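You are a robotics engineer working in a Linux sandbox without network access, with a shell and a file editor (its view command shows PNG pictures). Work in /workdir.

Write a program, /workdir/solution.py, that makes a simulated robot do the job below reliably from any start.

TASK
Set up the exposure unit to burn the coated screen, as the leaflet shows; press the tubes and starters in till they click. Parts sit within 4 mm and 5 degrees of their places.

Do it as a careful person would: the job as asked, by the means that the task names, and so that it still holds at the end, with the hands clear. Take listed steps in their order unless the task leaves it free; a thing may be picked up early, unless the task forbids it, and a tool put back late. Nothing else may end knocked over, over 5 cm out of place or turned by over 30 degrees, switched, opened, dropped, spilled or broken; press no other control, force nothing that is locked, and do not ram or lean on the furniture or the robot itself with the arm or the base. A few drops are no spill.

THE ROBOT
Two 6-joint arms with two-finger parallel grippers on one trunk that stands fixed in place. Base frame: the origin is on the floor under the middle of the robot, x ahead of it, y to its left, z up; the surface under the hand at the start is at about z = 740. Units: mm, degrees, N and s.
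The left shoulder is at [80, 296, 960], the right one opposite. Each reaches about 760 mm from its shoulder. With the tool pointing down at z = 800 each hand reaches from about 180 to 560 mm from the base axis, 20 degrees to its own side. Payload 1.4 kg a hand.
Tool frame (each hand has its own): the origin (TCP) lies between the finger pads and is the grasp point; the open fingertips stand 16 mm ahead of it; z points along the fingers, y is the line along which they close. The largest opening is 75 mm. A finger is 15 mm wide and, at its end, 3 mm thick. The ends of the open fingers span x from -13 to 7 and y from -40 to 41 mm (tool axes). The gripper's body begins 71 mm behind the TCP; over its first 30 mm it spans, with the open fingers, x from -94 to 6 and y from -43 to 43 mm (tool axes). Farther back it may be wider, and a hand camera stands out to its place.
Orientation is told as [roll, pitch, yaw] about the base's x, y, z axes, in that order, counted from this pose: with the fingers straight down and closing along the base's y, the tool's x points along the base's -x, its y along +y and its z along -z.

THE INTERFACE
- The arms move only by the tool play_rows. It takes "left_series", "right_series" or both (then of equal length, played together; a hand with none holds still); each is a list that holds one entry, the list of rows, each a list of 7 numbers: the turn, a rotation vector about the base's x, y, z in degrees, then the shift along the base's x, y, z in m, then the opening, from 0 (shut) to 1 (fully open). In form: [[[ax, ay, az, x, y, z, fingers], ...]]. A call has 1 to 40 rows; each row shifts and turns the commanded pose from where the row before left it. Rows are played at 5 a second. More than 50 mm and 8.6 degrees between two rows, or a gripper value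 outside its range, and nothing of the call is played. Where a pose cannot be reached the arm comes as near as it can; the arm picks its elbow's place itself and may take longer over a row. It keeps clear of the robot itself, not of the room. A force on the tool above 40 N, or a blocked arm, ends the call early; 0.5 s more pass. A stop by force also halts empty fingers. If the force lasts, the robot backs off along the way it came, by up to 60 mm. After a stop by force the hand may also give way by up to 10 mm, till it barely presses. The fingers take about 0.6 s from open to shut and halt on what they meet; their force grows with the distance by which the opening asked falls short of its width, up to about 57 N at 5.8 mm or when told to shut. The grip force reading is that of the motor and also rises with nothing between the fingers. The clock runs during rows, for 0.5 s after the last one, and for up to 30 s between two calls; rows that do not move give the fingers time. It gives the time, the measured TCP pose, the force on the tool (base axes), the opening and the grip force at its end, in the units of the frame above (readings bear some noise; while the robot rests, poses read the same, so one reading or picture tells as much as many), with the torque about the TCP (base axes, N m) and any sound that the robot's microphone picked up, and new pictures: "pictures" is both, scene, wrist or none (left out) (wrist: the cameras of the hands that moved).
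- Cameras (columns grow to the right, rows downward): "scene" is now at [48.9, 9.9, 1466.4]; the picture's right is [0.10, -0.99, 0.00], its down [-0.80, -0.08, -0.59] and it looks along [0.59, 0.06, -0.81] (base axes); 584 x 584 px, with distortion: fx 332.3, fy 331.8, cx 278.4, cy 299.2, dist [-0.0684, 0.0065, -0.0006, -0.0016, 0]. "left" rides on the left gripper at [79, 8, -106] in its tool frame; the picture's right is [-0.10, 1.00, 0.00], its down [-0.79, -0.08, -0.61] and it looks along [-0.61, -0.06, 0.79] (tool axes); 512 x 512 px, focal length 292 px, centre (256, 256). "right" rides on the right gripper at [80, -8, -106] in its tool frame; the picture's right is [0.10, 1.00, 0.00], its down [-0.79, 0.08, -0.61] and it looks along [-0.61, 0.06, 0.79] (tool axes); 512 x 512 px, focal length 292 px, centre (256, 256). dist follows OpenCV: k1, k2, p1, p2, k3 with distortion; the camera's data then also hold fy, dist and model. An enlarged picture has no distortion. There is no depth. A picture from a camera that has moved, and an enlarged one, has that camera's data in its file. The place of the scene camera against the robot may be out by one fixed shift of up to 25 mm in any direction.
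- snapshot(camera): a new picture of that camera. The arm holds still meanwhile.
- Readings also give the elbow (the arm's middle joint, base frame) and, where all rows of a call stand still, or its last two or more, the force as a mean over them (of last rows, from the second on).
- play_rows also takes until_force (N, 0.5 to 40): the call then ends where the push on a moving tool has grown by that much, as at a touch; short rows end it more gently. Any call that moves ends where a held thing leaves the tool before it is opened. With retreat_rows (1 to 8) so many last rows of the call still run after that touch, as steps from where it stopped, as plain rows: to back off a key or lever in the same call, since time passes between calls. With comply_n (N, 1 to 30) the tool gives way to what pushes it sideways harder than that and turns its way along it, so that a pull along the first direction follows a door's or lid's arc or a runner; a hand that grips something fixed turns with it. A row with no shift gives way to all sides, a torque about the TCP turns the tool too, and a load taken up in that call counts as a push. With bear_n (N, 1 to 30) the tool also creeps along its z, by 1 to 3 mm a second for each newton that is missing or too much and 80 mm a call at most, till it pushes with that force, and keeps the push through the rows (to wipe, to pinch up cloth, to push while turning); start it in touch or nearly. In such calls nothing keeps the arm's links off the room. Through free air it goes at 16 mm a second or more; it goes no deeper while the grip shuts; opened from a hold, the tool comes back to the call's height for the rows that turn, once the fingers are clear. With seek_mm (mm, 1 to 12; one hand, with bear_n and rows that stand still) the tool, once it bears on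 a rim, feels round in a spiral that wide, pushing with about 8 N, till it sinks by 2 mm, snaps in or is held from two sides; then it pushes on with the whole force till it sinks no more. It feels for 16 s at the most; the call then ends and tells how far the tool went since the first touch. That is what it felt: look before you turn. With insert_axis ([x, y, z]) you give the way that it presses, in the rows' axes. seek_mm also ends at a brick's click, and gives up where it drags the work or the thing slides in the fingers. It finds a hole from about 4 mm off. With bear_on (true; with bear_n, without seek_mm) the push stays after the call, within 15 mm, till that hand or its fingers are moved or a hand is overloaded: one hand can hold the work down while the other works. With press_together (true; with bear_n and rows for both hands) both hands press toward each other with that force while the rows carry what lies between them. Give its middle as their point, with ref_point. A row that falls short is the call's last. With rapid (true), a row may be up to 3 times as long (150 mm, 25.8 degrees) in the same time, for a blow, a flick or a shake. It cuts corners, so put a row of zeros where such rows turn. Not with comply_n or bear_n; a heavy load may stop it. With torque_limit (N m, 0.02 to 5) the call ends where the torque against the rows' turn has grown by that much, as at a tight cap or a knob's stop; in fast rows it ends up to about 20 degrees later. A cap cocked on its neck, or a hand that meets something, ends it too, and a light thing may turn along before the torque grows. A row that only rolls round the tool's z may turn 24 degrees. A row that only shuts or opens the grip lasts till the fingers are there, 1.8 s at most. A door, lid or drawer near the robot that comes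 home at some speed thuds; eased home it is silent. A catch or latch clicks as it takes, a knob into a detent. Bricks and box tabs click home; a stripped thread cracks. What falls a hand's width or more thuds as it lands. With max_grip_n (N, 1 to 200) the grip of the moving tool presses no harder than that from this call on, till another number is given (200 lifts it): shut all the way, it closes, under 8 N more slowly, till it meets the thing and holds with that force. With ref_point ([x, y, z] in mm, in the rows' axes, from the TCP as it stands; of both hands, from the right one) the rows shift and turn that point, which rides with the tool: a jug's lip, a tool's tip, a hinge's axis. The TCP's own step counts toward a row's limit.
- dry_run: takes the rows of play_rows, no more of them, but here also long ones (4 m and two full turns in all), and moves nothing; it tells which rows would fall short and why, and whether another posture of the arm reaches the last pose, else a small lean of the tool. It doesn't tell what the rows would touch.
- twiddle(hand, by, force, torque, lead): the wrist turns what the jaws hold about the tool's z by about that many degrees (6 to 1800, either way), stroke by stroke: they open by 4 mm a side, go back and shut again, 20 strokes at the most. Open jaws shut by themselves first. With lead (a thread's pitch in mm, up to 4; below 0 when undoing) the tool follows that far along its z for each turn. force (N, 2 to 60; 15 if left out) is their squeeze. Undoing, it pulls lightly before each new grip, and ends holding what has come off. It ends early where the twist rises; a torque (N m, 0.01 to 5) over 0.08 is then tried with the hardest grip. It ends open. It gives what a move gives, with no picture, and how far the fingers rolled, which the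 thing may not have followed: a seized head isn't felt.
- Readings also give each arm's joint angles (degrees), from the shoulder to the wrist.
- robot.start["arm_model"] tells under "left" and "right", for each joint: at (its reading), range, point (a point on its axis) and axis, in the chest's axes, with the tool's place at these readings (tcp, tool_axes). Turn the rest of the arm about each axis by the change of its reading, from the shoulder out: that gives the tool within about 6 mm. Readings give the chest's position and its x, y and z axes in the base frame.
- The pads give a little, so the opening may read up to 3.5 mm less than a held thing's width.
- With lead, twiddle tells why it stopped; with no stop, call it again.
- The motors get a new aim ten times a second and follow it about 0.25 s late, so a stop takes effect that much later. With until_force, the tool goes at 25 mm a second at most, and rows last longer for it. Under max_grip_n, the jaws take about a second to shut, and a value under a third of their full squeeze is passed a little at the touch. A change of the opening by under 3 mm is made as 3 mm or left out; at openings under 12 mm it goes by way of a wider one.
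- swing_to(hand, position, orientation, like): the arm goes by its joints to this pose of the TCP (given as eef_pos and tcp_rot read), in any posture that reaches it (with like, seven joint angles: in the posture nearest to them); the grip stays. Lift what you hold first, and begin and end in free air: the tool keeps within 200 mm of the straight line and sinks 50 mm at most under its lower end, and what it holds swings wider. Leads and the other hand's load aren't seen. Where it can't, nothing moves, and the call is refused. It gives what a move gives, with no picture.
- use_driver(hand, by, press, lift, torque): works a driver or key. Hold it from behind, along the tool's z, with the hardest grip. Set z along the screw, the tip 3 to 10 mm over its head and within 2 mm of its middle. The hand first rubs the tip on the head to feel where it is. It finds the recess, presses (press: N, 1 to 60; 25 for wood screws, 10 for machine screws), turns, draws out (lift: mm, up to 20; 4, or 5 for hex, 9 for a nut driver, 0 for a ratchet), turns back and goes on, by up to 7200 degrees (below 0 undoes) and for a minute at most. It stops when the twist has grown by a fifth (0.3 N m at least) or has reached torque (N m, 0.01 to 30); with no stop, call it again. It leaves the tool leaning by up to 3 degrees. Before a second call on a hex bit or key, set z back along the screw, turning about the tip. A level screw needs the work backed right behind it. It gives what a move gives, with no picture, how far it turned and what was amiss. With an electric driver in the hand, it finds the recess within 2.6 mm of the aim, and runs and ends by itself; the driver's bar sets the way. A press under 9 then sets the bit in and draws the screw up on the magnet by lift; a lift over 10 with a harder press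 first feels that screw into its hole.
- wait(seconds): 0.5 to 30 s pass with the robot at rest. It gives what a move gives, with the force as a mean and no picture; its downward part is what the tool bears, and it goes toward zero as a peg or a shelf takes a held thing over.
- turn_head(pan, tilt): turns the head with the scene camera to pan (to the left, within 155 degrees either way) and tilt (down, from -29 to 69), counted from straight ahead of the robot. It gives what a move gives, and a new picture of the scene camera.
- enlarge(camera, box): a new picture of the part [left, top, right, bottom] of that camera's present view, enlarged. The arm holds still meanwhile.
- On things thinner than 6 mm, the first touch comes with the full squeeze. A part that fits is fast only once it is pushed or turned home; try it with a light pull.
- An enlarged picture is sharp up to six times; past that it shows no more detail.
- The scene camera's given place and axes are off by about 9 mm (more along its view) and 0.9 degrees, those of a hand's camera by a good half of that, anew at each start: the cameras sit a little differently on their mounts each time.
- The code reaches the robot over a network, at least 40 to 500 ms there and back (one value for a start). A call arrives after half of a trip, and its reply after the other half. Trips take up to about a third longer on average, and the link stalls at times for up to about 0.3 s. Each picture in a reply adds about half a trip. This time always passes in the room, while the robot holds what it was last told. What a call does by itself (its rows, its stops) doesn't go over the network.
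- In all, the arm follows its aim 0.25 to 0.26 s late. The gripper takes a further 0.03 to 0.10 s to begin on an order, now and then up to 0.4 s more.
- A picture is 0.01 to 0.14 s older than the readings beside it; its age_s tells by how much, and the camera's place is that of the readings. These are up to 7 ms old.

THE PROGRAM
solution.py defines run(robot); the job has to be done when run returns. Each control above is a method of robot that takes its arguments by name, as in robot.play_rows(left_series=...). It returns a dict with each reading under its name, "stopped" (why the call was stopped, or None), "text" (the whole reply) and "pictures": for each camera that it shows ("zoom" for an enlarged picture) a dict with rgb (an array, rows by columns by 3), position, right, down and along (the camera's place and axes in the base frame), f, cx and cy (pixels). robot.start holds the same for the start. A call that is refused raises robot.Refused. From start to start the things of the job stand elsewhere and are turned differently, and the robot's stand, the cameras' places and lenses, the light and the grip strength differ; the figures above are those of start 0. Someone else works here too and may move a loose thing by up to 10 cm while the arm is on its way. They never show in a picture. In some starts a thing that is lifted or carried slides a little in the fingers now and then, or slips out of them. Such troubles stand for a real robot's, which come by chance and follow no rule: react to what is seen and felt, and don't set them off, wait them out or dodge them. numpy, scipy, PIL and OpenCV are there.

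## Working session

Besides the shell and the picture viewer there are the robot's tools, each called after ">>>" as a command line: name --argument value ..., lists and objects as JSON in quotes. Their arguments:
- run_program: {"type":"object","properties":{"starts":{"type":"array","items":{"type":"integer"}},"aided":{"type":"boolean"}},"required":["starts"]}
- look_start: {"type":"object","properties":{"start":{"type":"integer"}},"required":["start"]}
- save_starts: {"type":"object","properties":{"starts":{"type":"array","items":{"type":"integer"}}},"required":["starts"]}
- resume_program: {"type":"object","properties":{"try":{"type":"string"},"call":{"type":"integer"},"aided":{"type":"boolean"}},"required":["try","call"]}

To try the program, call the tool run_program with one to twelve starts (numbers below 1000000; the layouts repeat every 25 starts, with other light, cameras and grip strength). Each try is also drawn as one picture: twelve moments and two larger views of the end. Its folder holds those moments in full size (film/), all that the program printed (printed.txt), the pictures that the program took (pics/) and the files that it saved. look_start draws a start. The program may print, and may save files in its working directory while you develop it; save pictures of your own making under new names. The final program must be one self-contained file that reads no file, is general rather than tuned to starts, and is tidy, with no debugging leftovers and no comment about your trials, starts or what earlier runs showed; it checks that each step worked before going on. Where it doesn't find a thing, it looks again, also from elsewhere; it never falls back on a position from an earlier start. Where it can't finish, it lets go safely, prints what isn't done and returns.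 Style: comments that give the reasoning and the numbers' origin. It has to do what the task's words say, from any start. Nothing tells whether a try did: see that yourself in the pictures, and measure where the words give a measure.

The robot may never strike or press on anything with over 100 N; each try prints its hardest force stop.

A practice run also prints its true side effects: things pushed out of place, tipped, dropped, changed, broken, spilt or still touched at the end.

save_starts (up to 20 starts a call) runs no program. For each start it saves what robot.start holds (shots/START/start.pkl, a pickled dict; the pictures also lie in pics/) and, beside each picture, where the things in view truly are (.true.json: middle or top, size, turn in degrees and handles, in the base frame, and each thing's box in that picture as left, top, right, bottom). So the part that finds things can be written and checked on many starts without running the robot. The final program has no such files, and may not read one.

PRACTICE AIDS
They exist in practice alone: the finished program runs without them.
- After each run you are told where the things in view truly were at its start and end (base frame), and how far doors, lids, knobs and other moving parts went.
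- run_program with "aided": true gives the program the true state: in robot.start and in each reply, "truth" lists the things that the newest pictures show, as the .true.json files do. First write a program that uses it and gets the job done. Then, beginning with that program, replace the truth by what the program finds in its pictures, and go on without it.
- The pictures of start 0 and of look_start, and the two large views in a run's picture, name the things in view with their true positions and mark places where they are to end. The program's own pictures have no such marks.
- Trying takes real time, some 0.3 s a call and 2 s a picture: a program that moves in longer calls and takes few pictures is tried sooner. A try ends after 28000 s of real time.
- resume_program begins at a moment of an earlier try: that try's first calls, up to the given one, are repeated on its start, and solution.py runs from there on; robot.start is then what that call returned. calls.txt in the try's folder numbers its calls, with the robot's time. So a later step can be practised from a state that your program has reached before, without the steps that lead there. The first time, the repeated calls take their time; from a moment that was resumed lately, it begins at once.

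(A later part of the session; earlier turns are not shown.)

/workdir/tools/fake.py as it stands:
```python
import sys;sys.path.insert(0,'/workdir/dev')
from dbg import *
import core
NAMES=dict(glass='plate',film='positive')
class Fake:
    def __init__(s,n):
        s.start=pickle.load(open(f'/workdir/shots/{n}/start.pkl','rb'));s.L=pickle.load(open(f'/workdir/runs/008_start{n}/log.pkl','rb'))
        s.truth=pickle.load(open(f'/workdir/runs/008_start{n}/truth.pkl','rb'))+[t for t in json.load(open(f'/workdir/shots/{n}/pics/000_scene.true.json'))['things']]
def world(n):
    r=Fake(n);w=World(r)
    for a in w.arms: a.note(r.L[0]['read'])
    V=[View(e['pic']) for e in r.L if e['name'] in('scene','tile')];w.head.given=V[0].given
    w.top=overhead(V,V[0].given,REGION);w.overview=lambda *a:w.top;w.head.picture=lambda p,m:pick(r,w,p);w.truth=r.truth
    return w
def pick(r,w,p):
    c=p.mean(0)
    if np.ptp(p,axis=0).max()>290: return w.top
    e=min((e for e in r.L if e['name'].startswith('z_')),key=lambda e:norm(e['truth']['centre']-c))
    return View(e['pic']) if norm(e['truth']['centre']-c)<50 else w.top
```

```bash
cd /workdir && for f in src/5*.py src/6*.py src/7*.py; do echo "#### $f"; cat $f; done
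```

```text
#### src/50_finding.py
# ------------------------------------------------------------------------------------------------
# Finding things anywhere on the table, in a picture that is redrawn as if taken straight down.
# ------------------------------------------------------------------------------------------------

def overhead(views, camera, region):
    """One view, at 1 mm a pixel, of the region (x0, x1, y0, y1) from views that share a camera pose.

    The first view is the whole picture; the others are enlargements, each with its own exposure.
    """
    x0, x1, y0, y1 = region
    eye = camera[:3, 3]
    f, size = eye[2] - TABLE, (int(y1 - y0), int(x1 - x0))
    centre = np.array([y1 - eye[1], x1 - eye[0]])
    to_rays = camera[:3, :3].T @ np.c_[-Y, -X, -Z] @ np.array([[1, 0, -centre[0]], [0, 1, -centre[1]], [0, 0, f]])
    total, shares, whole = 0, 0, None
    for view in views:
        warp = np.array([[view.f, 0, view.centre[0]], [0, view.f, view.centre[1]], [0, 0, 1]]) @ to_rays
        feather = np.float32(np.outer(*(np.hanning(n) for n in view.size[::-1])))
        rgb, share = (cv2.warpPerspective(image, warp, size, flags=cv2.INTER_LINEAR | cv2.WARP_INVERSE_MAP)
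                      for image in (np.float32(view.rgb), feather))
        if whole is None:
            whole, share = rgb, share * 1e-4
        elif share.max() > .01:
            rgb *= whole[share > .01].mean(0) / rgb[share > .01].mean(0)
        total, shares = total + rgb * share[..., None], shares + share[..., None]
    rgb = np.uint8(np.clip(total / np.maximum(shares, 1e-12), 0, 255))
    return View(dict(rgb=rgb, f=f, cx=centre[0] + .5, cy=centre[1] + .5, position=eye, right=-Y, down=-X, along=-Z))


def scan(top, model, rests):
    """The likeliest world poses of a model in an overhead view; rests are its poses at x = y = 0.

    Seen straight down, a thing that slides over the table keeps its outline, but for the way its
    upright sides show. So one outline serves for a patch of some 350 mm.
    """
    scale = int(np.clip(model.radius / 15, 2, 6))  # larger things leave more slack between two yaws
    to_camera, found = inv(top.given), []
    patches = np.ceil(top.size / 350).astype(int)
    half = (top.size / patches / scale / 2).astype(int) + 1
    for index in np.ndindex(*patches):
        middle = (np.array(index) + .5) * top.size / patches
        best, which = np.zeros(2 * half[::-1], np.float32), np.zeros(2 * half[::-1], int)
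        for k, rest in enumerate(rests):
            M = to_camera @ rest
            M[:2, 3] = (middle - top.centre) * M[2, 3] / top.f
            points, normals, pairs, weights = top.samples(model, M, (), 2 * scale)
            corners = np.round((top.pixel(apply(M, points)) + .5) / scale - .5).astype(int) - half
            scores = np.zeros_like(best)
            for corner, pair, direction, weight in zip(corners, pairs.T, sorted_direction(normals), weights):
                edges = top.response(scale, *pair, direction)
                (left, up), (right, down) = np.maximum(corner, 0), np.minimum(corner + 2 * half, edges.shape[::-1])
                scores[up - corner[1]:down - corner[1], left - corner[0]:right - corner[0]] += \
                    edges[up:down, left:right] * np.float32(weight / weights.sum())
            which[scores > best] = k
            best = np.maximum(best, scores)
        peaks = np.argwhere((best >= cv2.dilate(best, np.ones((9, 9), np.uint8))) & (best > .2))
        for row, column in peaks:
            M = to_camera @ rests[which[row, column]]
            M[:2, 3] = (middle + (np.array([column, row]) - half) * scale - top.centre) * M[2, 3] / top.f
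            found.append((best[row, column], top.given @ M))
    top.maps.clear()
    return sorted(found, key=lambda entry: -entry[0])[:60]


def find_boards(top, covered):
    """The poses of the two boards, whose grain runs ahead while the table's runs from side to side."""
    brightness = cv2.GaussianBlur(np.ascontiguousarray(tone(top.rgb)[..., 0]), (0, 0), 1.2)
    grain = np.float32(cv2.medianBlur(np.uint8(np.clip(np.abs(cv2.Sobel(brightness, -1, 1, 0)) * 1500, 0, 255)), 7))
    level = 2.5 * np.percentile(grain, 25) + 1  # a quarter of the view is surely bare table
    grain = cv2.resize(np.where(covered, 0, np.clip(grain / level - 1, -1, 1)).astype(np.float32), None,
                       fx=.5, fy=.5, interpolation=cv2.INTER_AREA)
    height = top.given[2, 3] - TABLE - 9
    yaws = np.arange(-12, 12.1, 1)
    u, v = np.meshgrid(*[np.arange(-120, 121) * 2 * height / top.f] * 2)
    scores = []
    for c, s in zip(np.cos(np.radians(yaws)), np.sin(np.radians(yaws))):
        # A board is 300 by 340 mm; with their blur and shadow its sides seem 11 mm farther out.
        outside = np.maximum(np.abs(c * u - s * v) - 161, np.abs(s * u + c * v) - 171)
        scores.append(cv2.filter2D(grain, -1, np.float32(-np.sign(outside) * (np.abs(outside) < 25)),
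                                   borderType=cv2.BORDER_CONSTANT))
    scores, boards = np.array(scores), []
    for _ in range(2):
        k, row, column = np.unravel_index(scores.argmax(), scores.shape)
        scores[:, :, max(column - 150, 0):column + 150] = 0
        seen = np.r_[(2 * np.array([column, row]) + .5 - top.centre) * height / top.f, height]
        boards.append(shift(*apply(top.given, [seen])[0, :2], TABLE) @ turn(Z, yaws[k] - 90))
    return boards
#### src/60_robot.py
# ------------------------------------------------------------------------------------------------
# The robot. Its readings and its cameras' places are off by millimetres and degrees, so one Kalman
# filter holds these errors together with the poses of all things, and every picture corrects both.
# ------------------------------------------------------------------------------------------------

class Belief:
    def __init__(self):
        self.x, self.P = np.zeros(0), np.zeros((0, 0))

    def add(self, cov):
        """New unknowns; gives their slots in the state."""
        self.x, self.P = np.r_[self.x, np.zeros(len(cov))], block_diag(self.P, cov)
        return np.arange(len(self.x) - len(cov), len(self.x))

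    def fade(self, slots, keep, cov):
        """Keep that share of some unknowns and add fresh doubt to them."""
        self.x[slots] *= keep
        self.P[slots] *= keep
        self.P[:, slots] *= keep
        self.P[np.ix_(slots, slots)] += cov

    def expect(self, measure):
        """The pose that measure(state) should have, and its slopes along all unknowns."""
        poses = measure(self.x + .01 * np.eye(len(self.x) + 1, len(self.x), -1))
        return poses[0], gap(poses[1:], poses[0]).T / .01

    def surprise(self, slopes, noise, info, pull):
        """The square of how many standard deviations a measured pose would move what is expected."""
        cov = slopes @ self.P @ slopes.T + noise
        weights = np.linalg.solve(np.eye(6) + info @ cov, pull)
        return weights @ cov @ weights

    def learn(self, slopes, noise, info, pull):
        """Take in a measured pose that comes as normal equations, which may be singular."""
        gain = self.P @ slopes.T @ inv(np.eye(6) + info @ (slopes @ self.P @ slopes.T + noise))
        self.x = self.x + gain @ pull
        self.P = self.P - gain @ info @ slopes @ self.P
        self.P = (self.P + self.P.T) / 2


class Thing:
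    """Something that lies on the table, or rides on a carrier: an arm or another thing."""

    def __init__(self, belief, kind):
        self.belief, self.kind, self.model, self.slots = belief, kind, kind.model, belief.add(np.eye(6))
        self.carrier, self.base, self.lost = None, None, True

    def put(self, T, cov, carrier=None):
        frame = carrier.pose() if carrier else np.eye(4)
        self.carrier, self.base, self.lost = carrier, inv(frame) @ T, False
        self.belief.fade(self.slots, 0, np.zeros((6, 6)))
        self.doubt(cov)

    def doubt(self, cov):
        cov = self.unspun(cov)
        self.belief.fade(self.slots, 1, turned(cov, self.carrier.pose()[:3, :3].T) if self.carrier else cov)

    def unspun(self, cov):
        """A covariance without the spin of a round thing, which no picture can tell."""
        axis = self.pose()[:3, 2] * self.kind.round
        keep = block_diag(np.eye(3), np.eye(3) - np.outer(axis, axis))
        return keep @ cov @ keep

    def freedom(self):
        """How it may have moved unnoticed: pushed over the table, slid in the fingers, or within its seat."""
        if self.carrier is None:
            return spread(10, 10, 3, 3, 3, 8) if self.kind in PARTS else spread(10, 10, 0, 0, 0, 4)
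        return self.unspun(spread(4, 4, 4, 7, 7, 7)) if isinstance(self.carrier, Arm) else spread(1, 1, .1, .1, .1, .7)

    def pose(self, x=None):
        x = self.belief.x if x is None else x
        local = nudge(self.base, x[..., self.slots])
        return self.carrier.pose(x) @ local if self.carrier else local


class Eye:
    """A camera. correction(state) carries its given pose into its true one."""

    def __init__(self, robot, belief, name):
        self.robot, self.belief, self.name = robot, belief, name
        self.lens = robot.start['pictures'][name]

    def camera(self):
        return self.correction(self.belief.x) @ self.given

    def picture(self, points, margin=0.):
        """A view that is enlarged, up to four times, on the points and so many mm around them."""
        lens, size = self.lens, len(self.lens['rgb'])
        seen = apply(inv(self.camera()), points)
        depth = np.maximum(seen[:, 2:], 30)
        flat = np.clip(seen[:, :2] / depth, -1.2, 1.2)
        k1, k2 = lens.get('dist', (0, 0))[:2]
        squared = (flat ** 2).sum(1, keepdims=True)
        pixels = (lens['cx'], lens['cy']) + lens['f'] * flat * (1 + k1 * squared + k2 * squared ** 2)
        low, high = (pixels - margin * lens['f'] / depth).min(0), (pixels + margin * lens['f'] / depth).max(0)
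        low, high = np.clip([low, high], 0, size)
        half = np.clip((high - low).max() / 2, size / 8, size / 2)
        if half > .45 * size:
            return View(self.robot.snapshot(camera=self.name)['pictures'][self.name])
        middle = np.clip((low + high) / 2, half, size - half)
        box = np.r_[middle - half, middle + half].tolist()
        return View(self.robot.enlarge(camera=self.name, box=box)['pictures']['zoom'])


class Head(Eye):
    def __init__(self, robot, belief):
        super().__init__(robot, belief, 'scene')
        self.given = View(self.lens).given
        self.offset = belief.add(spread(12, 12, 12))  # the one fixed shift of up to 25 mm
        self.mount = belief.add(spread(5, 5, 8, .6, .6, .6))

    def correction(self, x):
        mount = nudge(np.eye(4), x[..., self.mount])
        return pose(p=x[..., self.offset]) @ self.given @ mount @ inv(self.given)

    def face(self, pan, tilt):
        view = View(self.robot.turn_head(pan=float(pan), tilt=float(tilt))['pictures']['scene'])
        self.given = view.given
        return view


class Arm(Eye):
    """An arm with its gripper and camera. It is told true poses, and works out what to command.

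    The readings are off mainly by a fixed angle in each joint, the most in the wrist, in such a
    way that the TCP is about right in the middle of the arm's own half of the table. What that
    leaves unexplained is the play: about 1 mm and 0.3 degrees that change as the arm moves on.
    """
    PLAY = spread(1.2, 1.2, 1.2, .35, .35, .35)
    STIFFNESS = np.array([80, 80, 80, 10, 10, 10])  # N m per radian: force readings over the joints' lag

    def __init__(self, robot, belief, name):
        super().__init__(robot, belief, name)
        self.side = 1 if name == 'left' else -1
        self.middle = inverse(self.side, shift(420, 250 * self.side, 800) @ DOWN)[0]
        self.zeros = belief.add(spread(1, 1, 1.3, 2.7, 1.7, 2.4))
        self.offset = belief.add(spread(4, 4, 4))
        self.mount = belief.add(spread(3.5, 3.5, 5, .35, .35, .35))
        self.play = belief.add(self.PLAY)
        self.reading = self.command = self.read(robot.start)
        self.seat = inv(self.reading) @ View(self.lens).given  # of the camera on the tool
        self.lag = np.zeros(6)  # of the reading behind the command, in free air
        self.opening, self.held, self.snaps = 75., None, 0
        self.note(robot.start)

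    def read(self, reply):
        R = Rotation.from_euler('xyz', reply[self.name + '_tcp_rot'], degrees=True).as_matrix()
        return pose(R @ DOWN[:3, :3], reply[self.name + '_eef_pos'])

    def note(self, reply):
        """Take over the readings of a reply; the play is new after some 150 mm or 40 degrees."""
        before, self.reading = self.reading, self.read(reply)
        step = gap(self.reading, before)
        keep = np.exp(-(1 + norm(step[:3])) / 150 - norm(step[3:]) / 40)
        self.belief.fade(self.play, keep, (1 - keep ** 2) * self.PLAY)
        self.angles, self.given = inverse(self.side, self.reading)[0], self.reading @ self.seat
        self.width, self.force = reply[self.name + '_width'], np.array(reply[self.name + '_force'])
        self.snaps += 'snap' in reply['text']

    def drift(self, x):
        """The shift that goes with the joints' errors."""
        erring = forward(self.side, self.middle + x[..., self.zeros])
        return x[..., self.offset] + x[..., self.play[:3]] + forward(self.side, self.middle)[:3, 3] - erring[..., :3, 3]

    def pose(self, x=None, angles=None):
        """The tool's true pose, now or at other readings of the joints."""
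        x = self.belief.x if x is None else x
        T = forward(self.side, (self.angles if angles is None else angles) + x[..., self.zeros])
        return nudge(T, np.concatenate([self.drift(x), x[..., self.play[3:]]], -1))

    def angles_for(self, T):
        """What the joints read when the tool truly is at T, and the reach to spare there."""
        x = self.belief.x
        angles, spare = inverse(self.side, nudge(T, -np.r_[self.drift(x), x[self.play[3:]]]))
        return angles - x[self.zeros], spare

    def correction(self, x):
        return self.pose(x) @ self.seat @ nudge(np.eye(4), x[..., self.mount]) @ inv(self.given)

    def send(self, commands, speed=40, rest=0, **options):
        """Move the command through these poses, so many mm a row, and stay for some rows."""
        rows = []
        for command in commands:
            step, self.command = gap(command, self.command), command
            count = int(np.ceil(max(norm(step[:3]) / speed, norm(step[3:]) / (speed / 5), 1e-3)))
            rows += [np.r_[step[3:] / count, step[:3] / count / 1000, self.opening / 75].tolist()] * count
        rows += [[0.] * 6 + [self.opening / 75]] * rest
        for i in range(0, len(rows), 40):
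            reply = self.robot.play_rows(**{self.name + '_series': [rows[i:i + 40]]}, **options)
            self.note(reply)
            if reply['stopped']:
                self.command = self.reading  # as the robot does after a stop
                raise Trouble(f"the {self.name} arm was stopped: {reply['stopped']}")
            if commands and 'out of reach' in reply['text']:
                self.send([], rest=2)  # the robot has cut the command short, and the arm now shows where
                self.command = nudge(self.reading, self.lag)
                raise Trouble(f'the {self.name} arm fell short')

    def follow(self, angles, speed=40, free=True):
        """Go through these readings of the joints. The command leads by what the arm lagged before."""
        self.send(list(nudge(forward(self.side, angles), self.lag)), speed)
        if free:
            self.lag = gap(self.command, self.reading)

    def move(self, T, speed=20, free=True):
        self.follow([self.angles_for(T)[0]], speed, free)

    def push(self, T, force):
        """Bear straight down at T: each soft joint is told to go on by the angle that gives its torque."""
        angles = self.angles_for(T)[0]
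        levers = gap(forward(self.side, angles + .01 * np.eye(6)), forward(self.side, angles))[:, 2] / np.radians(10)
        self.follow([angles - np.degrees(levers * force / self.STIFFNESS)], 15, free=False)

    def open(self, width):
        """The fingers need 0.6 s for their whole way and may start 0.5 s late."""
        if abs(min(width, 75) - self.opening) >= 3:
            self.opening = float(min(width, 75))
            self.send([], rest=3)

    def shut(self, squeeze):
        self.opening = 0.
        self.send([], rest=6, max_grip_n=squeeze)


class Trouble(Exception):
    """A step has gone wrong in a way that a fresh look and another try may mend."""
#### src/70_world.py
# ------------------------------------------------------------------------------------------------
# The world as the robot knows it, and the looks that keep it up to date.
# ------------------------------------------------------------------------------------------------

REGION = (200, 900, -720, 720)  # x and y of the table, as far as the arms reach and a little more
MAYBE, SURE = .4, .55  # true fits score 0.6 to 0.95 in a sharp picture, chance ones mostly under 0.45


def near_box(points, reach, low, high):
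    """Which of the points (3, n) are within their reach of a box."""
    i = np.flatnonzero(points[2] - reach < high[2])
    for k in range(3):
        i = i[np.abs(points[k, i] - (low[k] + high[k]) / 2) < reach[i] + (high[k] - low[k]) / 2]
    return i


def clearance(points, room, bodies, limit=20):
    """The least distance, up to the limit, from each set of points (..., k, 3) to the table and the bodies."""
    flat, room = np.ascontiguousarray(points.reshape(-1, 3).T), np.broadcast_to(room, points.shape[:-1]).ravel()
    free = np.minimum(flat[2] - TABLE, room + limit)
    low, high = flat.min(1, initial=1e4) - 70, flat.max(1, initial=-1e4) + 70
    for model, T in bodies:
        corners = apply(T, model.corners)
        if (corners.max(0) > low).all() and (corners.min(0) < high).all():
            near = near_box(flat, free.clip(0), corners.min(0), corners.max(0))
            local, nearest = T[:3, :3].T @ (flat[:, near] - T[:3, 3:]), free[near]
            for (planes, _, _), box in zip(model.solids if len(near) else (), model.boxes):
                i = near_box(local, nearest.clip(0), *box)
                nearest[i] = np.minimum(nearest[i], (planes[:, :3] @ local[:, i] + planes[:, 3:]).max(0))
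            free[near] = nearest
    return (free - room).reshape(points.shape[:-1]).min(-1)


class World:
    def __init__(self, robot):
        self.belief = Belief()
        self.head = Head(robot, self.belief)
        self.arms = [Arm(robot, self.belief, name) for name in ('left', 'right')]
        self.case, self.leaflet = Thing(self.belief, CASE), Thing(self.belief, LEAFLET)
        self.boards = [Thing(self.belief, BOARD), Thing(self.belief, LAMP_BOARD)]
        self.parts = [Thing(self.belief, kind) for kind, count in PARTS.items() for _ in range(count)]
        self.fences, self.edge, self.random = [], REGION[0], np.random.default_rng(0)

    def things(self, *without):
        """All that has been found and not been lost since."""
        return [thing for thing in (self.case, self.leaflet, *self.boards, *self.parts)
                if not thing.lost and thing not in without]

    def bodies(self, *without):
        return [(thing.model, thing.pose()) for thing in self.things(*without)] + self.fences + [(DECK, LEVEL)]

    def around(self, eye, view, thing):
        """What may hide the thing or lie behind it, in the camera's frame. Boards are wood like the table."""
        to_camera = inv(eye.correction(self.belief.x) @ view.given)
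        bodies = [(other.model, other.pose()) for other in self.things(thing, *self.boards)]
        bodies += [(hand_model(round(arm.width)), arm.pose()) for arm in self.arms]
        return [(model, to_camera @ T) for model, T in bodies]

    def expect(self, eye, view, thing):
        return self.belief.expect(lambda x: inv(eye.correction(x) @ view.given) @ thing.pose(x))

    def learn(self, eye, view, thing, fit):
        """The filter trusts a fit only as far as the model is true (0.15 mm) and edges are sharp (half a pixel)."""
        M, slopes = self.expect(eye, view, thing)
        distance = norm(M[:3, 3])
        error = np.hypot(.15, .5 * distance / view.f)
        noise = spread([error] * 3, [np.degrees(1.5 * error / thing.model.radius)] * 3)
        noise[:3, :3] += np.outer(M[:3, 3], M[:3, 3]) * (error / thing.model.radius) ** 2
        measured = slopes, noise, fit.info, fit.pull + fit.info @ gap(fit.M, M)
        if self.belief.surprise(*measured) > 20:  # more than the robot's errors explain, so the thing has moved
            if fit.score < SURE:
                return False
            thing.doubt(thing.freedom())
        self.belief.learn(*measured)
        return True

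    def look(self, eye, *things):
        """Measure things in one picture, and tell for each whether it was seen."""
        view = eye.picture(np.vstack([apply(thing.pose(), thing.model.corners) for thing in things]), 15)
        return [self.measure(eye, view, thing) for thing in things]

    def measure(self, eye, view, thing):
        """Fit a thing where it should be and, unless that is plainly right, where it may have got to."""
        M, slopes = self.expect(eye, view, thing)
        cov = 2 * slopes @ self.belief.P @ slopes.T + spread([.7] * 6)
        others = self.around(eye, view, thing)
        fit = locate(view, thing.model, M, cov, others)
        if fit.score < .8:
            wider = locate(view, thing.model, M, cov + turned(thing.freedom(), eye.camera()[:3, :3].T), others)
            if wider.score > max(fit.score + .03, SURE):
                fit = wider
        if fit.score < (SURE if np.trace(cov[:2, :2]) > 50 else MAYBE) or fit.count < 25:  # chance needs room
            return False
        return self.learn(eye, view, thing, fit)

    def calibrate_camera(self, arm):
        """Find where the hand's camera sits on the tool, from the fingertips in its picture."""
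        view = arm.picture(apply(arm.pose(), block(-25, 7, -45, 45, -28, TIP)), 10)
        M, slopes = self.belief.expect(lambda x: inv(arm.correction(x) @ view.given) @ arm.pose(x))
        fit = locate(view, fingertips(round(arm.width, 1)), M, 2 * slopes @ self.belief.P @ slopes.T)
        if fit.score > SURE:
            self.belief.learn(slopes, spread(.3, .3, .5, .3, .3, .3), fit.info, fit.pull + fit.info @ gap(fit.M, M))
        return fit.score > SURE

    def overview(self, pan, tilt):
        """An overhead view of the table, from the scene camera's picture and eight enlargements."""
        views = [self.head.face(pan, tilt)]
        xs, ys = np.linspace(*REGION[:2], 3), np.linspace(*REGION[2:], 5)
        for x, y in itertools.product(range(2), range(4)):
            views.append(self.head.picture(block(*xs[x:x + 2], *ys[y:y + 2], TABLE, TABLE + 1), 15))
        return overhead(views, self.head.given, REGION)

    def find(self, eye, top, kind, effort):
        """Search an overhead view for the lost things of one kind; those not found stay lost."""
        lost = [thing for thing in (self.case, self.leaflet, *self.parts) if thing.kind is kind and thing.lost]
        if not lost:
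            return
        correction, fixed = eye.correction(self.belief.x), kind in (CASE, LEAFLET)
        # Parts lie on the table or 9 mm higher on a board, or lean across its edge, small ones by 25 degrees.
        lean = .05 if fixed else 550 / kind.model.radius
        rests = yawed(kind.rests, np.clip(1100 / kind.model.radius, 4, 20), (0,) if effort == 1 else (-lean, 0, lean))
        candidates = [T for _, T in scan(top, kind.model, shift(z=TABLE + 7 * (not fixed)) @ rests)
                      if self.possible(kind, correction @ T)][:3 + 2 * len(lost)]
        if kind is GLASS:  # only its pins and the gaps between its guides tell its back from its front
            candidates += [T @ HALF_TURN[1] for T in candidates[:2]]
        cov = effort * spread(5, 5, 10, lean / 3 + 1, lean / 3 + 1, 5)

        def fit_in(view, T):
            fit = locate(view, kind.model, inv(view.given) @ T, turned(cov, view.given[:3, :3].T),
                         self.around(eye, view, None), 2 * effort ** 2)
            return fit, eye.correction(self.belief.x) @ view.given @ fit.M

        for fit, T, rest in sorted(((*fit_in(top, T), T) for T in candidates), key=lambda entry: -entry[0].score):
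            if not lost or fit.score < MAYBE or not self.possible(kind, T):
                continue
            view = top if kind is LEAFLET else eye.picture(apply(T, kind.model.corners), 12)
            fit, T = fit_in(view, top.given @ fit.M)
            if fit.score > SURE or kind is LEAFLET:
                thing = lost.pop()
                thing.put(nudge(rest, gap(T, rest) * (1, 1, 0, 0, 0, 1)),
                          spread(100, 100, .1 if fixed else 5, lean / 2, lean / 2, 20))
                if kind is not LEAFLET:  # it is only to be kept clear of, and its model is too rough to learn from
                    self.learn(eye, view, thing, fit)
                if not fixed:  # from afar, a small flaw of the model looks like a large change of distance
                    thing.doubt(spread(3, 3, 5, 2, 2, 1))

    def possible(self, kind, T):
        """Whether a thing at T would be on the table, before the leaflet and not in another's place."""
        points = apply(T, np.r_[[kind.model.centres.mean(0)], .6 * kind.model.corners + .4 * kind.model.centres.mean(0)])
        for other in self.things(*self.boards):
            low, high = other.model.corners.min(0), other.model.corners.max(0)
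            if other is self.leaflet:
                low, high = low - (60, 0, 0), high + (60, 500, 0)
            local = apply(inv(other.pose()), points)
            if ((local > low - (0, 0, 10)) & (local < high)).all(1).any():
                return False
        return T[0, 3] > (self.case.pose()[0, 3] if kind is LEAFLET else self.edge - 10)

    def survey(self, pan, tilt):
        """Look over the whole table for all that is not yet found or has been lost."""
        top = self.overview(pan, tilt)
        for kind in (CASE, LEAFLET, *PARTS):
            if kind is TUBE and not self.fences:
                self.find_ground(top)
            for effort in (1, 2):
                self.find(self.head, top, kind, effort)
            if self.case.lost:
                return

    def find_ground(self, top):
        """Find the boards, and from them the table's edge and what lies too far out to be looked at."""
        correction = self.head.correction(self.belief.x)
        covered = np.zeros(top.rgb.shape[:2], np.uint8)
        for thing in self.things():
            pixels = top.pixel(apply(inv(correction @ top.given) @ thing.pose(), thing.model.corners))
            cv2.fillConvexPoly(covered, cv2.convexHull(np.int32(pixels)), 1)
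        for board, T in zip(self.boards, sorted(find_boards(top, covered > 0), key=lambda T: -T[1, 3])):
            eye, T = (correction @ top.given)[:3, 3], correction @ T
            place = eye + (T[:3, 3] - eye) * (TABLE - eye[2]) / (T[2, 3] - eye[2])
            board.put(shift(*place) @ turn(Z, heading(T[:3, 0])), spread(6, 6, .1, .05, .05, 1))
        # The table begins 215 mm before the boards' middles. A wall may stand, and laundry lies, from
        # some 310 and 290 mm beyond them.
        left, right = (board.pose()[:2, 3] for board in self.boards)
        self.edge = (left[0] + right[0]) / 2 - 215
        self.fences = [(Model([(block(0, 1000, left[1] + 300, left[1] + 600, TABLE, 1500), 'clear')]), np.eye(4)),
                       (Model([(block(0, 1000, right[1] - 600, right[1] - 285, TABLE, TABLE + 65), 'clear')]), np.eye(4))]
```

```bash
cd /workdir && for f in src/8*.py src/9*.py dev/hooks.py tools/plan1.py; do echo "#### $f"; cat $f; done
```

```text
#### src/80_planning.py
# ------------------------------------------------------------------------------------------------
# Planning: which arm takes a thing by which grip, where it is put down on the way to be gripped
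# anew, and how high the hand travels.
# ------------------------------------------------------------------------------------------------

HOVER = 50  # mm between a grip or a seat and the place from which the hand looks and closes in
LIFT = 22  # mm that a thing is lifted straight up before it is carried, and held over its guides
GAPE, CROOKED_GAPE = 10, 46  # how much wider than a thing the fingers open for it
REGRIP = 4  # the cost of putting a thing down on the way; a plain, easy move costs about 2
FAIR = 5  # a seat that costs more needs the arm at full stretch or the hand leaning by some 50 degrees


def backed(T, distance):
    """The tool drawn back between its own axis and the vertical, in the plane of its pads."""
    x, z = T[..., :3, 0], T[..., :3, 2]
    return pose(p=distance * unit(unit(x * x[..., 2:] + z * z[..., 2:]) - z)) @ T


def strain(arm, T):
    """The cost of poses near a joint's stop or the arm's full stretch; infinite beyond them."""
    angles, spare = arm.angles_for(T)
    margin = np.minimum(angles - LOWEST, HIGHEST - angles).min(-1)
    margin = np.minimum(margin, 75 + arm.side * angles[..., 0])  # farther across it would meet the other arm
    return np.where((margin > 2) & (spare > 4), 2 * np.exp(-margin.clip(0) / 6) + 4 * np.exp(-spare.clip(0) / 12), np.inf)


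def grip_costs(arms, kind, P, bodies, rise=LIFT, crooked=None):
    """The cost [arm, grip] of holding a thing at P, and which of its like turns gives that cost.

    Without bodies only level ground is minded, which is much quicker. `crooked` turns the grips.
    """
    tools = P @ kind.alike @ (kind.grips if crooked is None else crooked @ kind.grips)[:, None]
    openings = kind.widths + (GAPE if crooked is None else CROOKED_GAPE)
    lean = angle_between(tools[..., :3, 2], -Z)
    g, s = np.nonzero(lean < 66)
    T = tools[g, s]
    cost = np.array([strain(arm, T) for arm in arms]) + (lean[g, s] / 40) ** 2 + kind.costs[g] / 2
    ground = apply(P, kind.model.corners)[:, 2].min()
    for opening in np.unique(openings):
        i = np.flatnonzero(np.isfinite(cost).any(0) & (openings[g] == opening))
        points, room = hand_points(opening)
        free = (T[i, 2, :3] @ points.T + T[i, 2, 3:] - room).min(1) - ground
        if bodies is not None:
            clear = free > 0
            free[clear] = clearance(apply(T[i[clear]], points), room, bodies + [(kind.model, P)], 4.5)
        cost[:, i] += np.where(free > .5, 4 * np.exp(-free.clip(0, 4.5) / 2), np.inf)
    for arm, row in zip(arms, cost):
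        i = np.isfinite(row)
        row[i] += .3 * (strain(arm, backed(T[i], HOVER)) + strain(arm, shift(z=rise) @ T[i]))
    table = np.full((len(arms), *lean.shape), np.inf, np.float32)
    table[:, g, s] = cost
    return table.min(2), table.argmin(2)


def swivel(grip, degrees):
    """A turn of a thing about the upright line through the fingertips of a grip."""
    tips = pose(p=grip[..., :3, 3] + TIP * grip[..., :3, 2])
    return tips @ turn(Z, degrees) @ inv(tips)


def crooked_costs(arms, P, bodies, costs):
    """Better grips of the film at P, and their turns.

    Its bar often lies far off and across the arm, where the hand cannot lean along it to reach.
    But the film is so light that fingers which come down crooked swing it round as they close.
    """
    twists, sheet = np.zeros(costs.shape), FILM.filling[FILM.filling[:, 2] == 0] + 5 * Z
    for twist in (-50, -35, -20, 20, 35, 50):
        cost = grip_costs(arms, FILM, P, bodies, crooked=swivel(FILM.grips, twist))[0] + 1 + abs(twist) / 25
        for g in np.flatnonzero((cost < costs).any(0)):
            swept = apply(P @ swivel(FILM.grips[g], np.linspace(0, twist, 9)[1:]), sheet)
            cost[:, g] += 0 if clearance(swept, 0, bodies, 5).min() > 3 else np.inf
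        twists[cost < costs] = twist
        costs = np.minimum(cost, costs)
    return costs, twists


class Ground:
    """A map, at 2 mm a cell, of how far each place on the table is from what lies there."""

    def __init__(self, world, thing):
        def distance(things):
            free = np.ones((500, 750), np.uint8)
            for corners in things:
                cv2.fillConvexPoly(free, cv2.convexHull(np.stack(self.cell(corners)[::-1], -1)), 0)
            return 2 * (cv2.distanceTransform(free, cv2.DIST_L2, 5) - cv2.distanceTransform(1 - free, cv2.DIST_L2, 5))

        self.boards = distance(apply(board.pose(), board.model.corners) for board in world.boards)
        cradles = [apply(board.pose(), points) for board in world.boards for *_, points in board.model.solids[1:]]
        self.free = distance([apply(T, model.corners) for model, T in world.bodies(thing, *world.boards)]
                             + cradles + [block(0, world.edge + 5, -750, 750, 0, 0)])

    @staticmethod
    def cell(points):
        return np.int32(np.clip(points[..., 0] / 2, 0, 499)), np.int32(np.clip(points[..., 1] / 2 + 375, 0, 749))

    def spots(self, kind, rests):
        """Poses in which a thing would lie level and clear of others: well on a board, or off both."""
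        grid = np.stack(np.meshgrid(np.arange(240, 640, 20), np.arange(-560, 561, 20), TABLE), -1).reshape(-1, 3)
        inside = -self.boards[self.cell(grid)]
        poses = pose(p=grid + np.outer(inside > 0, 9 * Z))[:, None] @ rests
        cells = self.cell(apply(poses, kind.filling))
        level = (inside[:, None] > 30) | (self.boards[cells].min(-1) > 15)
        return poses[level & (self.free[cells].min(-1) > 20)]


class Leg:
    """One move of a thing. hold and approach are the tool's pose on it, after and before the fingers close."""

    def __init__(self, arm, thing, hold, twist, width, target, last, cost):
        self.arm, self.thing, self.hold, self.width = arm, thing, hold, width
        self.approach, self.opening = swivel(hold, twist) @ hold, width + (CROOKED_GAPE if twist else GAPE)
        self.target, self.last, self.cost = target, last, cost


def plan(world, thing, goal, whim=0.):
    """The first leg of the cheapest way to the goal, by way of up to two places on the table.

    whim scatters the costs of the grips, so that what has failed is not simply done again.
    """
    kind, bodies = thing.kind, world.bodies(thing)

    def weigh(P, bodies):
        return [table.ravel() for table in grip_costs(world.arms, kind, P, bodies, LIFT + kind.entry * (P is goal))]

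    sunk = clearance(apply(thing.pose(), kind.model.corners), 0, [(board.model, board.pose()) for board in world.boards], 0)
    places = [shift(z=-sunk) @ thing.pose(), goal]  # as measured, it may seem to lie a little in the ground
    costs, turns = (list(column) for column in zip(*(weigh(P, bodies) for P in places)))
    twists = np.zeros(len(costs[0]))
    if kind is FILM:
        costs[0], twists = (table.ravel() for table in crooked_costs(world.arms, places[0], bodies, costs[0].reshape(2, -1)))
    costs[0] = costs[0] + whim * world.random.random(len(twists))
    route, total = [], (costs[0] + costs[1]).min()
    if total > REGRIP + 3 and np.isfinite(costs[0]).any() and np.isfinite(costs[1]).any():
        ground = Ground(world, thing)
        for rest in kind.rests:
            for P in world.random.permutation(ground.spots(kind, yawed([rest], 30)))[:240 // len(kind.rests)]:
                for column, entry in zip((places, costs, turns), (P, *weigh(P, None))):
                    column.append(entry)
        costs, checked = np.array(costs, np.float32), {0, 1}
        legs = np.array([(costs + row).min(1) for row in costs]) + REGRIP * (1 - np.eye(len(costs)))
        while True:  # check the places on the best route against all bodies, until it has no unchecked ones
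            totals = legs[0][:, None] + np.where(np.eye(len(legs)), 0, legs) + legs[1] - REGRIP
            totals[:2], totals[:, :2] = np.inf, np.inf
            stops = np.unravel_index(totals.argmin(), totals.shape)
            if totals[stops] >= total:
                break
            if checked.issuperset(stops):
                route, total = stops, totals[stops]
                break
            for k in set(stops) - checked:
                checked.add(k)
                costs[k], turns[k] = weigh(places[k], bodies)
                legs[k] = legs[:, k] = (costs + costs[k]).min(1) + REGRIP
    if not np.isfinite(total):
        return None
    stop = route[0] if len(route) else 1
    best = (costs[0] + costs[stop]).argmin()
    arm, grip = divmod(best, len(kind.grips))
    before, after = (kind.alike[turns[k][best]] for k in (0, stop))
    return Leg(world.arms[arm], thing, before @ kind.grips[grip], twists[best], kind.widths[grip],
               places[stop] @ after @ inv(before), stop == 1, total)


def hardest_seat(world, C):
    """What the hardest of the leaflet's steps costs with the case at C."""
    poses, bodies, worst = {CASE: C}, world.bodies(world.case, *world.parts) + [(CASE.model, C)], 0
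    for kind, below, local in STEPS:
        poses[kind] = poses[below] @ local
        worst = max(worst, grip_costs(world.arms, kind, poses[kind], bodies, LIFT + kind.entry)[0].min())
        bodies = bodies + [(kind.model, poses[kind])]
    return worst


def plan_drag(world):
    """The least drag of the case that brings all its seats within fair reach; None if they are already."""
    C, ground, bodies = world.case.pose(), Ground(world, world.case), world.bodies(world.case)
    best, leg, first = hardest_seat(world, C), None, grip_costs(world.arms, CASE, C, bodies)[0]
    steps = np.array([(-x, y, 0, 0, 0, yaw) for x in range(0, 181, 20) for y in (-20, 0, 20) for yaw in (0, -12, 12, -25, 25)])
    for step in steps[np.argsort(norm(steps * (1, 2, 1, 1, 1, 1.5), axis=1))][1:]:
        if best < FAIR:
            break
        cells = ground.cell(apply(nudge(C, np.linspace(0, step, 8)), CASE.filling))
        room = np.minimum(ground.free[cells], ground.boards[cells]).min(1)
        if room[1:].min() > min(room[0] - 3, 12):
            target = nudge(C, step)
            cost = first + grip_costs(world.arms, CASE, target, bodies)[0]
            worst = hardest_seat(world, target) if np.isfinite(cost.min()) else np.inf
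            if worst < best:
                arm, grip = np.unravel_index(cost.argmin(), cost.shape)
                best, leg = worst, Leg(world.arms[arm], world.case, CASE.grips[grip], 0, CASE.widths[grip], target, True, worst)
    return leg


def travel(world, arm, angles):
    """Move an arm by its joints, raised on the way as far as is needed to keep 20 mm off everything."""
    points, room = hand_points(round(arm.opening if arm.held is None else arm.width))
    if arm.held is not None:
        load = apply(inv(arm.pose()) @ arm.held.pose(), arm.held.kind.filling)
        points, room = np.r_[points, load], np.r_[room, .02 * norm(load, axis=1)]
    bodies, paths = world.bodies(arm.held), []
    for rise in (0, 4, 8, 13, 20, 30, 45):  # degrees of the upper arm, some 8 mm each; the wrist keeps the hand's pitch
        lift = np.array([0, -rise, 0, rise, 0, 0])
        corners = np.array([arm.angles, *np.clip([arm.angles + lift, angles + lift], LOWEST + 2, HIGHEST - 2), angles])
        path = np.vstack([np.linspace(a, b, int((np.abs(b - a) / (3, 3, 3, 5, 5, 7)).max()) + 2)[1:]
                          for a, b in zip(corners, corners[1:]) if (a != b).any()] + [angles])
        free = clearance(apply(arm.pose(angles=np.r_[[arm.angles], path]), points), room, bodies)
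        paths.append((min(free[1:].min() - min(free[0], free[-1]) + 1, 0), -rise, path))
        if paths[-1][0] == 0:
            break
    arm.follow(max(paths, key=lambda entry: entry[:2])[2])


def outlooks(world, arms, point, distance):
    """Arms and tool poses from which a hand's camera sees a point that far ahead of the TCP, easiest first."""
    T = (shift(*point) @ turn(Z, np.arange(0, 360, 20))[:, None] @ turn(Y, np.arange(-60, 61, 15)) @ DOWN
         @ shift(z=-distance)).reshape(-1, 4, 4)
    points, room = hand_points(75)
    cost = np.array([strain(arm, T) for arm in arms]) + (angle_between(T[:, :3, 2], -Z) / 40) ** 2
    cost[:, clearance(apply(T, points), room, world.bodies(), 40) < 30] = np.inf
    return [(arms[k // len(T)], T[k % len(T)]) for k in np.argsort(cost, None) if np.isfinite(cost.flat[k])]
#### src/90_job.py
# ------------------------------------------------------------------------------------------------
# The job.
# ------------------------------------------------------------------------------------------------

# The leaflet's steps: what goes in, on what, and where on that.
STEPS = ([(TUBE, CASE, shift(TUBE_X, y, 28) @ LYING) for y in ROWS]
         + [(STARTER, CASE, shift(SOCKET_X, y, 30)) for y in ROWS]
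         + [(GLASS, CASE, shift(z=56)), (FILM, GLASS, shift(0, 12, 4)), (SCREEN, GLASS, shift(0, -2, 4.6)),
            (PAD, SCREEN, shift(z=1.6))] + [(WEIGHT, PAD, shift(x, 0, 41.7)) for x in (-37, 37)])

NUDGED = spread(10, 10, 3, 3, 3, 8)  # how a thing may have been pushed on the table
SLIPPED = spread(3, 3, 4, 6, 6, 4)  # and how it may have slid in the fingers


class Job:
    def __init__(self, robot):
        self.robot, self.world = robot, World(robot)
        self.pan = robot.start['head pan, tilt'][0]
        self.seated = {}

    def park(self, *arms):
        """Raise arms out of the scene camera's view and of each other's way."""
        for arm in arms:
            angles = np.array([20. * arm.side, -15, -20, -10, 0, 0])
            if np.abs(angles - arm.angles).max() > 10:
                travel(self.world, arm, angles)

    def go(self, arm, T):
        self.park(*(other for other in self.world.arms if other is not arm))
        travel(self.world, arm, arm.angles_for(T)[0])

    def inspect(self, thing, *more):
        """Measure a thing from close by, with the hand that gets there most easily."""
        middle = apply(thing.pose(), thing.model.centres).mean(0)
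        arm, T = outlooks(self.world, self.world.arms, middle, 60 + thing.model.radius / 2)[0]
        arm.open(75)
        self.go(arm, T)
        return self.world.look(arm, thing, *more)[0]

    def prepare(self):
        world = self.world
        for arm in world.arms:
            world.calibrate_camera(arm)
        self.park(*world.arms)
        world.survey(self.pan, 58)
        for arm in world.arms:
            views = [T for _, T in outlooks(world, [arm], apply(world.case.pose(), [(0, 0, 30)])[0], 150)[:12]]
            for T in (views[0], max(views, key=lambda T: angle_between(T[:3, 0], views[0][:3, 0]))):
                self.go(arm, T)
                world.look(arm, world.case)
        for thing in sorted(world.parts, key=lambda thing: -thing.pose()[1, 3]):
            self.inspect(thing)

    def pick(self, thing, leg):
        """Grip a thing and lift it. Gives False if it no longer lies as the leg was planned for."""
        world, arm, planned = self.world, leg.arm, thing.pose()
        arm.open(leg.width + GAPE)
        self.go(arm, backed(planned @ leg.hold, HOVER))
        if not world.look(arm, thing, astray=NUDGED)[0]:
            raise Trouble(f'the {thing.kind.name} is not where it was')
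        if displacement(thing.kind, thing.pose(), planned) > 5:
            return False
        arm.move(backed(thing.pose() @ leg.hold, 22))
        world.look(arm, thing)
        for distance in (12, 5, 0):
            arm.move(backed(thing.pose() @ leg.hold, distance), free=distance > 0)
        arm.shut(thing.kind.squeeze)
        if not -4.5 < arm.width - leg.width < 2:
            raise Trouble(f'the fingers missed the {thing.kind.name}')
        thing.put(thing.pose(), spread(1.5, 1.5, 1.5, 2, 2, 2), arm)
        arm.held = thing
        arm.move(shift(z=HOVER) @ arm.pose())
        world.look(arm, thing, astray=SLIPPED)
        return True

    def lower(self, arm, goal, entry):
        """Bring the held thing down; goal(height) is the tool's pose. Tells how far it stays above."""
        for height in (entry + 10, entry + 4):
            arm.move(goal(height))
        arm.settle(goal(entry + 3))
        for height in np.linspace(entry - 4, -3, 3) if entry > 5 else (0, -3):
            arm.move(goal(height), 10, free=False)
        return arm.pose()[2, 3] - goal(0)[2, 3]

    def press(self, arm, T):
        snaps, free = arm.snaps, arm.command
        for depth in range(8, 90, 6):
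            arm.send([shift(z=-depth) @ free], 8, rest=2)
            if arm.snaps > snaps:
                break
        arm.send([free], 15)

    def release(self, arm, leg, T, carrier=None):
        thing, arm.held = arm.held, None
        arm.open(leg.width + GAPE)
        thing.put(T, spread(2, 2, 2, 2, 2, 2), carrier)
        arm.move(backed(arm.pose(), 25))
        arm.move(backed(arm.pose(), HOVER - 25))

    def place(self, thing, leg, support):
        world, arm = self.world, leg.arm
        local = inv(support.pose()) @ leg.target if support else leg.target
        entry = thing.kind.entry if support else 0
        seen = [*dict.fromkeys((world.case, support)), thing] if support else [thing]

        def target():
            return support.pose() @ local if support else local

        def goal(height):
            return shift(z=height) @ target() @ inv(thing.pose()) @ arm.pose()

        self.go(arm, goal(HOVER))
        world.look(arm, *seen, astray=SLIPPED)
        if support:
            arm.move(goal(entry + 18))
            world.look(arm, *seen)
        self.lower(arm, goal, entry)
        if support and thing.kind.clicks:
            self.press(arm, goal(0))
        self.release(arm, leg, target(), support)
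        world.look(arm, *seen, astray=SLIPPED)
        return displacement(thing.kind, thing.pose(), target())

    def bring(self, step):
        world, (kind, below, local) = self.world, STEPS[step]
        support = next(thing for thing in world.things() if thing.kind is below)
        for _ in range(5):
            legs = {thing: plan(world, thing, support.pose() @ local) for thing in world.things(*self.seated.values())
                    if thing.kind is kind}
            thing = min((thing for thing in legs if legs[thing]), key=lambda thing: legs[thing].cost)
            leg = legs[thing]
            if self.pick(thing, leg):
                self.place(thing, leg, support if leg.last else None)
                if leg.last:
                    self.seated[step] = thing
                    return
#### dev/hooks.py
"""debug hooks: logs to log.txt, overlays to ov/, checkpoints to ck_*.pkl"""
from dbg import *
import core,os,builtins,io,traceback
LOG=open('log.txt','w',buffering=1);os.makedirs('ov',exist_ok=True)
def log(*a): builtins.print(*a,file=LOG)
N=[0];last={};CALLS=[0];DATA=[]
class Counted:
    def __init__(s,r): s._r=r;s.start=r.start;s.Refused=r.Refused
    def __getattr__(s,n):
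        f=getattr(s._r,n)
        def g(**k):
            CALLS[0]+=1;r=f(**k)
            if r.get('truth'): last['truth']=r['truth']
            return r
        return g
_loc=core.locate
def loc(view,model,M,cov,others=(),starts=3):
    f=_loc(view,model,M,cov,others,starts);last.setdefault('fits',[]).append((view,model,M,f,others));return f
core.locate=loc
def sd(th):
    _,S=th.belief.expect(th.pose);return np.sqrt(np.diag(S@th.belief.P@S.T))
_m=World.measure
def measure(w,eye,view,thing,*a,**k):
    last['fits']=[];before=thing.pose();r=_m(w,eye,view,thing,*a,**k)
    view,model,M,f,others=max(last['fits'],key=lambda e:e[3].score);last.setdefault('drawn',[]).append((model,f.M,others,thing.kind.name,f.score));last['view']=view
    log(f'  look{N[0]+1}',eye.name,thing.kind.name,r,'sc',[round(float(e[3].score),2) for e in last['fits']],'n',f.count,'innov',turn6(gap(f.M,M),eye.camera()),'moved',gap(thing.pose(),before).round(1))
    return r
World.measure=measure
_look=World.look
def look(w,*a,**k):
    last['drawn']=[];r=_look(w,*a,**k);N[0]+=1;D=last['drawn']
    Image.fromarray(draw(last['view'],[d[:3] for d in D],text=f'{N[0]} '+' '.join('%s %.2f'%(d[3][:4],d[4]) for d in D))).save(f'ov/{N[0]:03d}.jpg',quality=88)
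    return r
def turn6(g,T): return np.r_[T[:3,:3]@g[:3],T[:3,:3]@g[3:]].round(1)
World.look=look
_cal=World.calibrate_camera
def cal(w,arm):
    last['fits']=[];r=_cal(w,arm);log('  fingers',arm.name,round(last['fits'][0][3].score,2),w.belief.x[arm.mount]);return r
World.calibrate_camera=cal
_send=Arm.send
def send(arm,commands,*a,**k):
    r=_send(arm,commands,*a,**k);t=r['text'];snd=[l for l in t.splitlines() if not l.startswith(('t:','left_','right_','chest','head','left joints','right joints','stops so far'))]
    log('   ',arm.name[0],'c%d t%.0f'%(CALLS[0],r['t']),'n',len(commands),'at',arm.reading[:3,3].round(1),'lag',gap(arm.command,arm.reading).round(1),'F',arm.force.round(0),'w',arm.width,*snd,k or '')
    DATA.append((arm.side,arm.command,arm.reading,arm.force,r[arm.name+'_ft_torque'],r.get(arm.name+'_mean force'),arm.held is not None));pickle.dump(DATA,open('data.pkl','wb'))
    return r
Arm.send=send
_move=Arm.move
def move(arm,T,*a,**k):
    _move(arm,T,*a,**k);log('       miss',gap(T,arm.pose()).round(1))
Arm.move=move
def traced(cls,name):
    f=getattr(cls,name)
    def g(*a,**k):
        show=lambda v:v.kind.name if isinstance(v,Thing) else v.name if isinstance(v,(Eye,Kind)) else 'Leg(%s %.1f last=%s lean %.0f)'%(v.arm.name,v.cost,v.last,angle_between((v.target@v.hold)[:3,2],-Z)) if isinstance(v,Leg) else '%.1f'%v if isinstance(v,float) else str(v) if isinstance(v,(int,str,bool,np.bool_,type(None))) else '.'
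        log('>>',name,*map(show,a[1:]),'c%d'%CALLS[0],time.strftime('%H:%M:%S'))
        try: r=f(*a,**k)
        except Exception as e: log('!!',name,repr(e));raise
        log('<<',name,show(r));return r
    setattr(cls,name,g)
for n,f in list(vars(Job).items()):
    if callable(f) and n not in('__init__','go','park'): traced(Job,n)
NAMES=dict(glass='plate',film='positive')
def truth(robot,kind,near):
    r=robot.snapshot(camera='scene');C=[t for t in r.get('truth',[]) if t['name'].endswith(NAMES.get(kind.name,kind.name))]
    return min(C,key=lambda t:norm(np.array(t['centre'])-near)) if C else None
def snap(robot,cam,name,w=None,point=None,size=80):
    if point is None: im=robot.snapshot(camera=cam)['pictures'][cam]['rgb']
    else: im=w.head.picture(np.array([point]),size).rgb
    N[0]+=1;Image.fromarray((255*(im/255.)**.75).astype(np.uint8)).save(f'ov/{N[0]:03d}.jpg',quality=88);log('  pic',N[0],name)
SHARED={k:v for k,v in vars(core).items() if isinstance(v,Kind)};SHARED.update({k+'.model':v.model for k,v in list(SHARED.items())})
def checkpoint(job,base=0):
    class P(pickle.Pickler):
        def persistent_id(s,o): return 'robot' if isinstance(o,Counted) else next((k for k,v in SHARED.items() if v is o),None) if isinstance(o,(Kind,Model)) else None
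    P(open(f'ck_{CALLS[0]}.pkl','wb')).dump(job);log('CHECKPOINT',CALLS[0])
def restore(robot,path):
    class U(pickle.Unpickler):
        def persistent_load(s,k): return robot if k=='robot' else SHARED[k]
    CALLS[0]=int(path.split('_')[-1][:-4]);return U(open(path,'rb')).load()
#### tools/plan1.py
from fake import *
def load(n,rng=None):
    r=Fake(n);w=World(r);x,P,bases,w.fences=pickle.load(open(f'/workdir/dev/w{n}.pkl','rb'));w.belief.x,w.belief.P=x,P
    for t,b in zip((w.case,w.leaflet,*w.boards,*w.parts),bases): t.base=b;t.lost=b is None
    w.edge=np.mean([b.pose()[0,3] for b in w.boards])-215
    for t in w.parts:   # true centres
        T=t.pose();c=apply(T,[(t.model.corners.min(0)+t.model.corners.max(0))/2])[0]
        C=[u for u in r.truth if u['name'].endswith(NAMES.get(t.kind.name,t.kind.name))];u=min(C,key=lambda u:norm(u['centre']-c))
        if norm(u['centre']-c)<45: t.put(shift(*(np.array(u['centre'])-c))@T,spread([1]*6))
    u=[u for u in r.truth if u['name'].endswith('case')][0];d=np.array(u['centre'])[:2]-w.case.pose()[:2,3]
    for t in (w.case,w.leaflet,*w.boards): t.put(shift(*d)@t.pose(),spread([1]*6))
    if rng is not None: w.case.put(w.case.pose()@turn(Z,rng.uniform(0,360)),spread([1]*6))
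    return w
def sim(w):
    o=[];t0=time.time();done=[];h=hardest_seat(w,w.case.pose());leg=plan_drag(w);o.append('case(%.0f,%.0f,%.0f) %.1f'%(*w.case.pose()[:2,3],heading(w.case.pose()[:3,0]),h))
    if leg: o.append('DRAG%s %.1f'%(gap(leg.target,w.case.pose()).round()[[0,1,5]],leg.cost));w.case.put(leg.target,spread([1]*6))
    for kind,below,local in STEPS:
        sup=next(t for t in w.things() if t.kind is below);s=kind.name[:3]
        for k in range(5):
            legs=[plan(w,t,sup.pose()@local) for t in w.things(*done) if t.kind is kind and (k==0 or t is leg.thing)]
            leg=min((l for l in legs if l),key=lambda l:l.cost,default=None)
            if leg is None:
                t=[t for t in w.things(*done) if t.kind is kind][0];s+=' NONE(%s)'%''.join('ps'[i] for i,P in enumerate((t.pose(),sup.pose()@local)) if not np.isfinite(grip_costs(w.arms,t.kind,P,w.bodies(t))[0]).any());break
            t=leg.thing;s+=' %s%.0f[%.0f,%.0f]%s'%(leg.arm.name[0],leg.cost,angle_between((t.pose()@leg.hold)[:3,2],-Z),angle_between((leg.target@leg.hold)[:3,2],-Z),'c%.0f'%gap(leg.approach,leg.hold)[5] if leg.opening>leg.width+20 else '')
            t.put(leg.target,spread([1]*6))
            if leg.last: break
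        t.put(sup.pose()@local,spread([1]*6));o.append(s);done.append(t)
    return '%.0fs '%(time.time()-t0)+'|'.join(o)
if __name__=='__main__':
  for n in map(int,sys.argv[1:]): print(n,sim(load(n%100,np.random.default_rng(n) if n>=100 else None)),flush=True)
```

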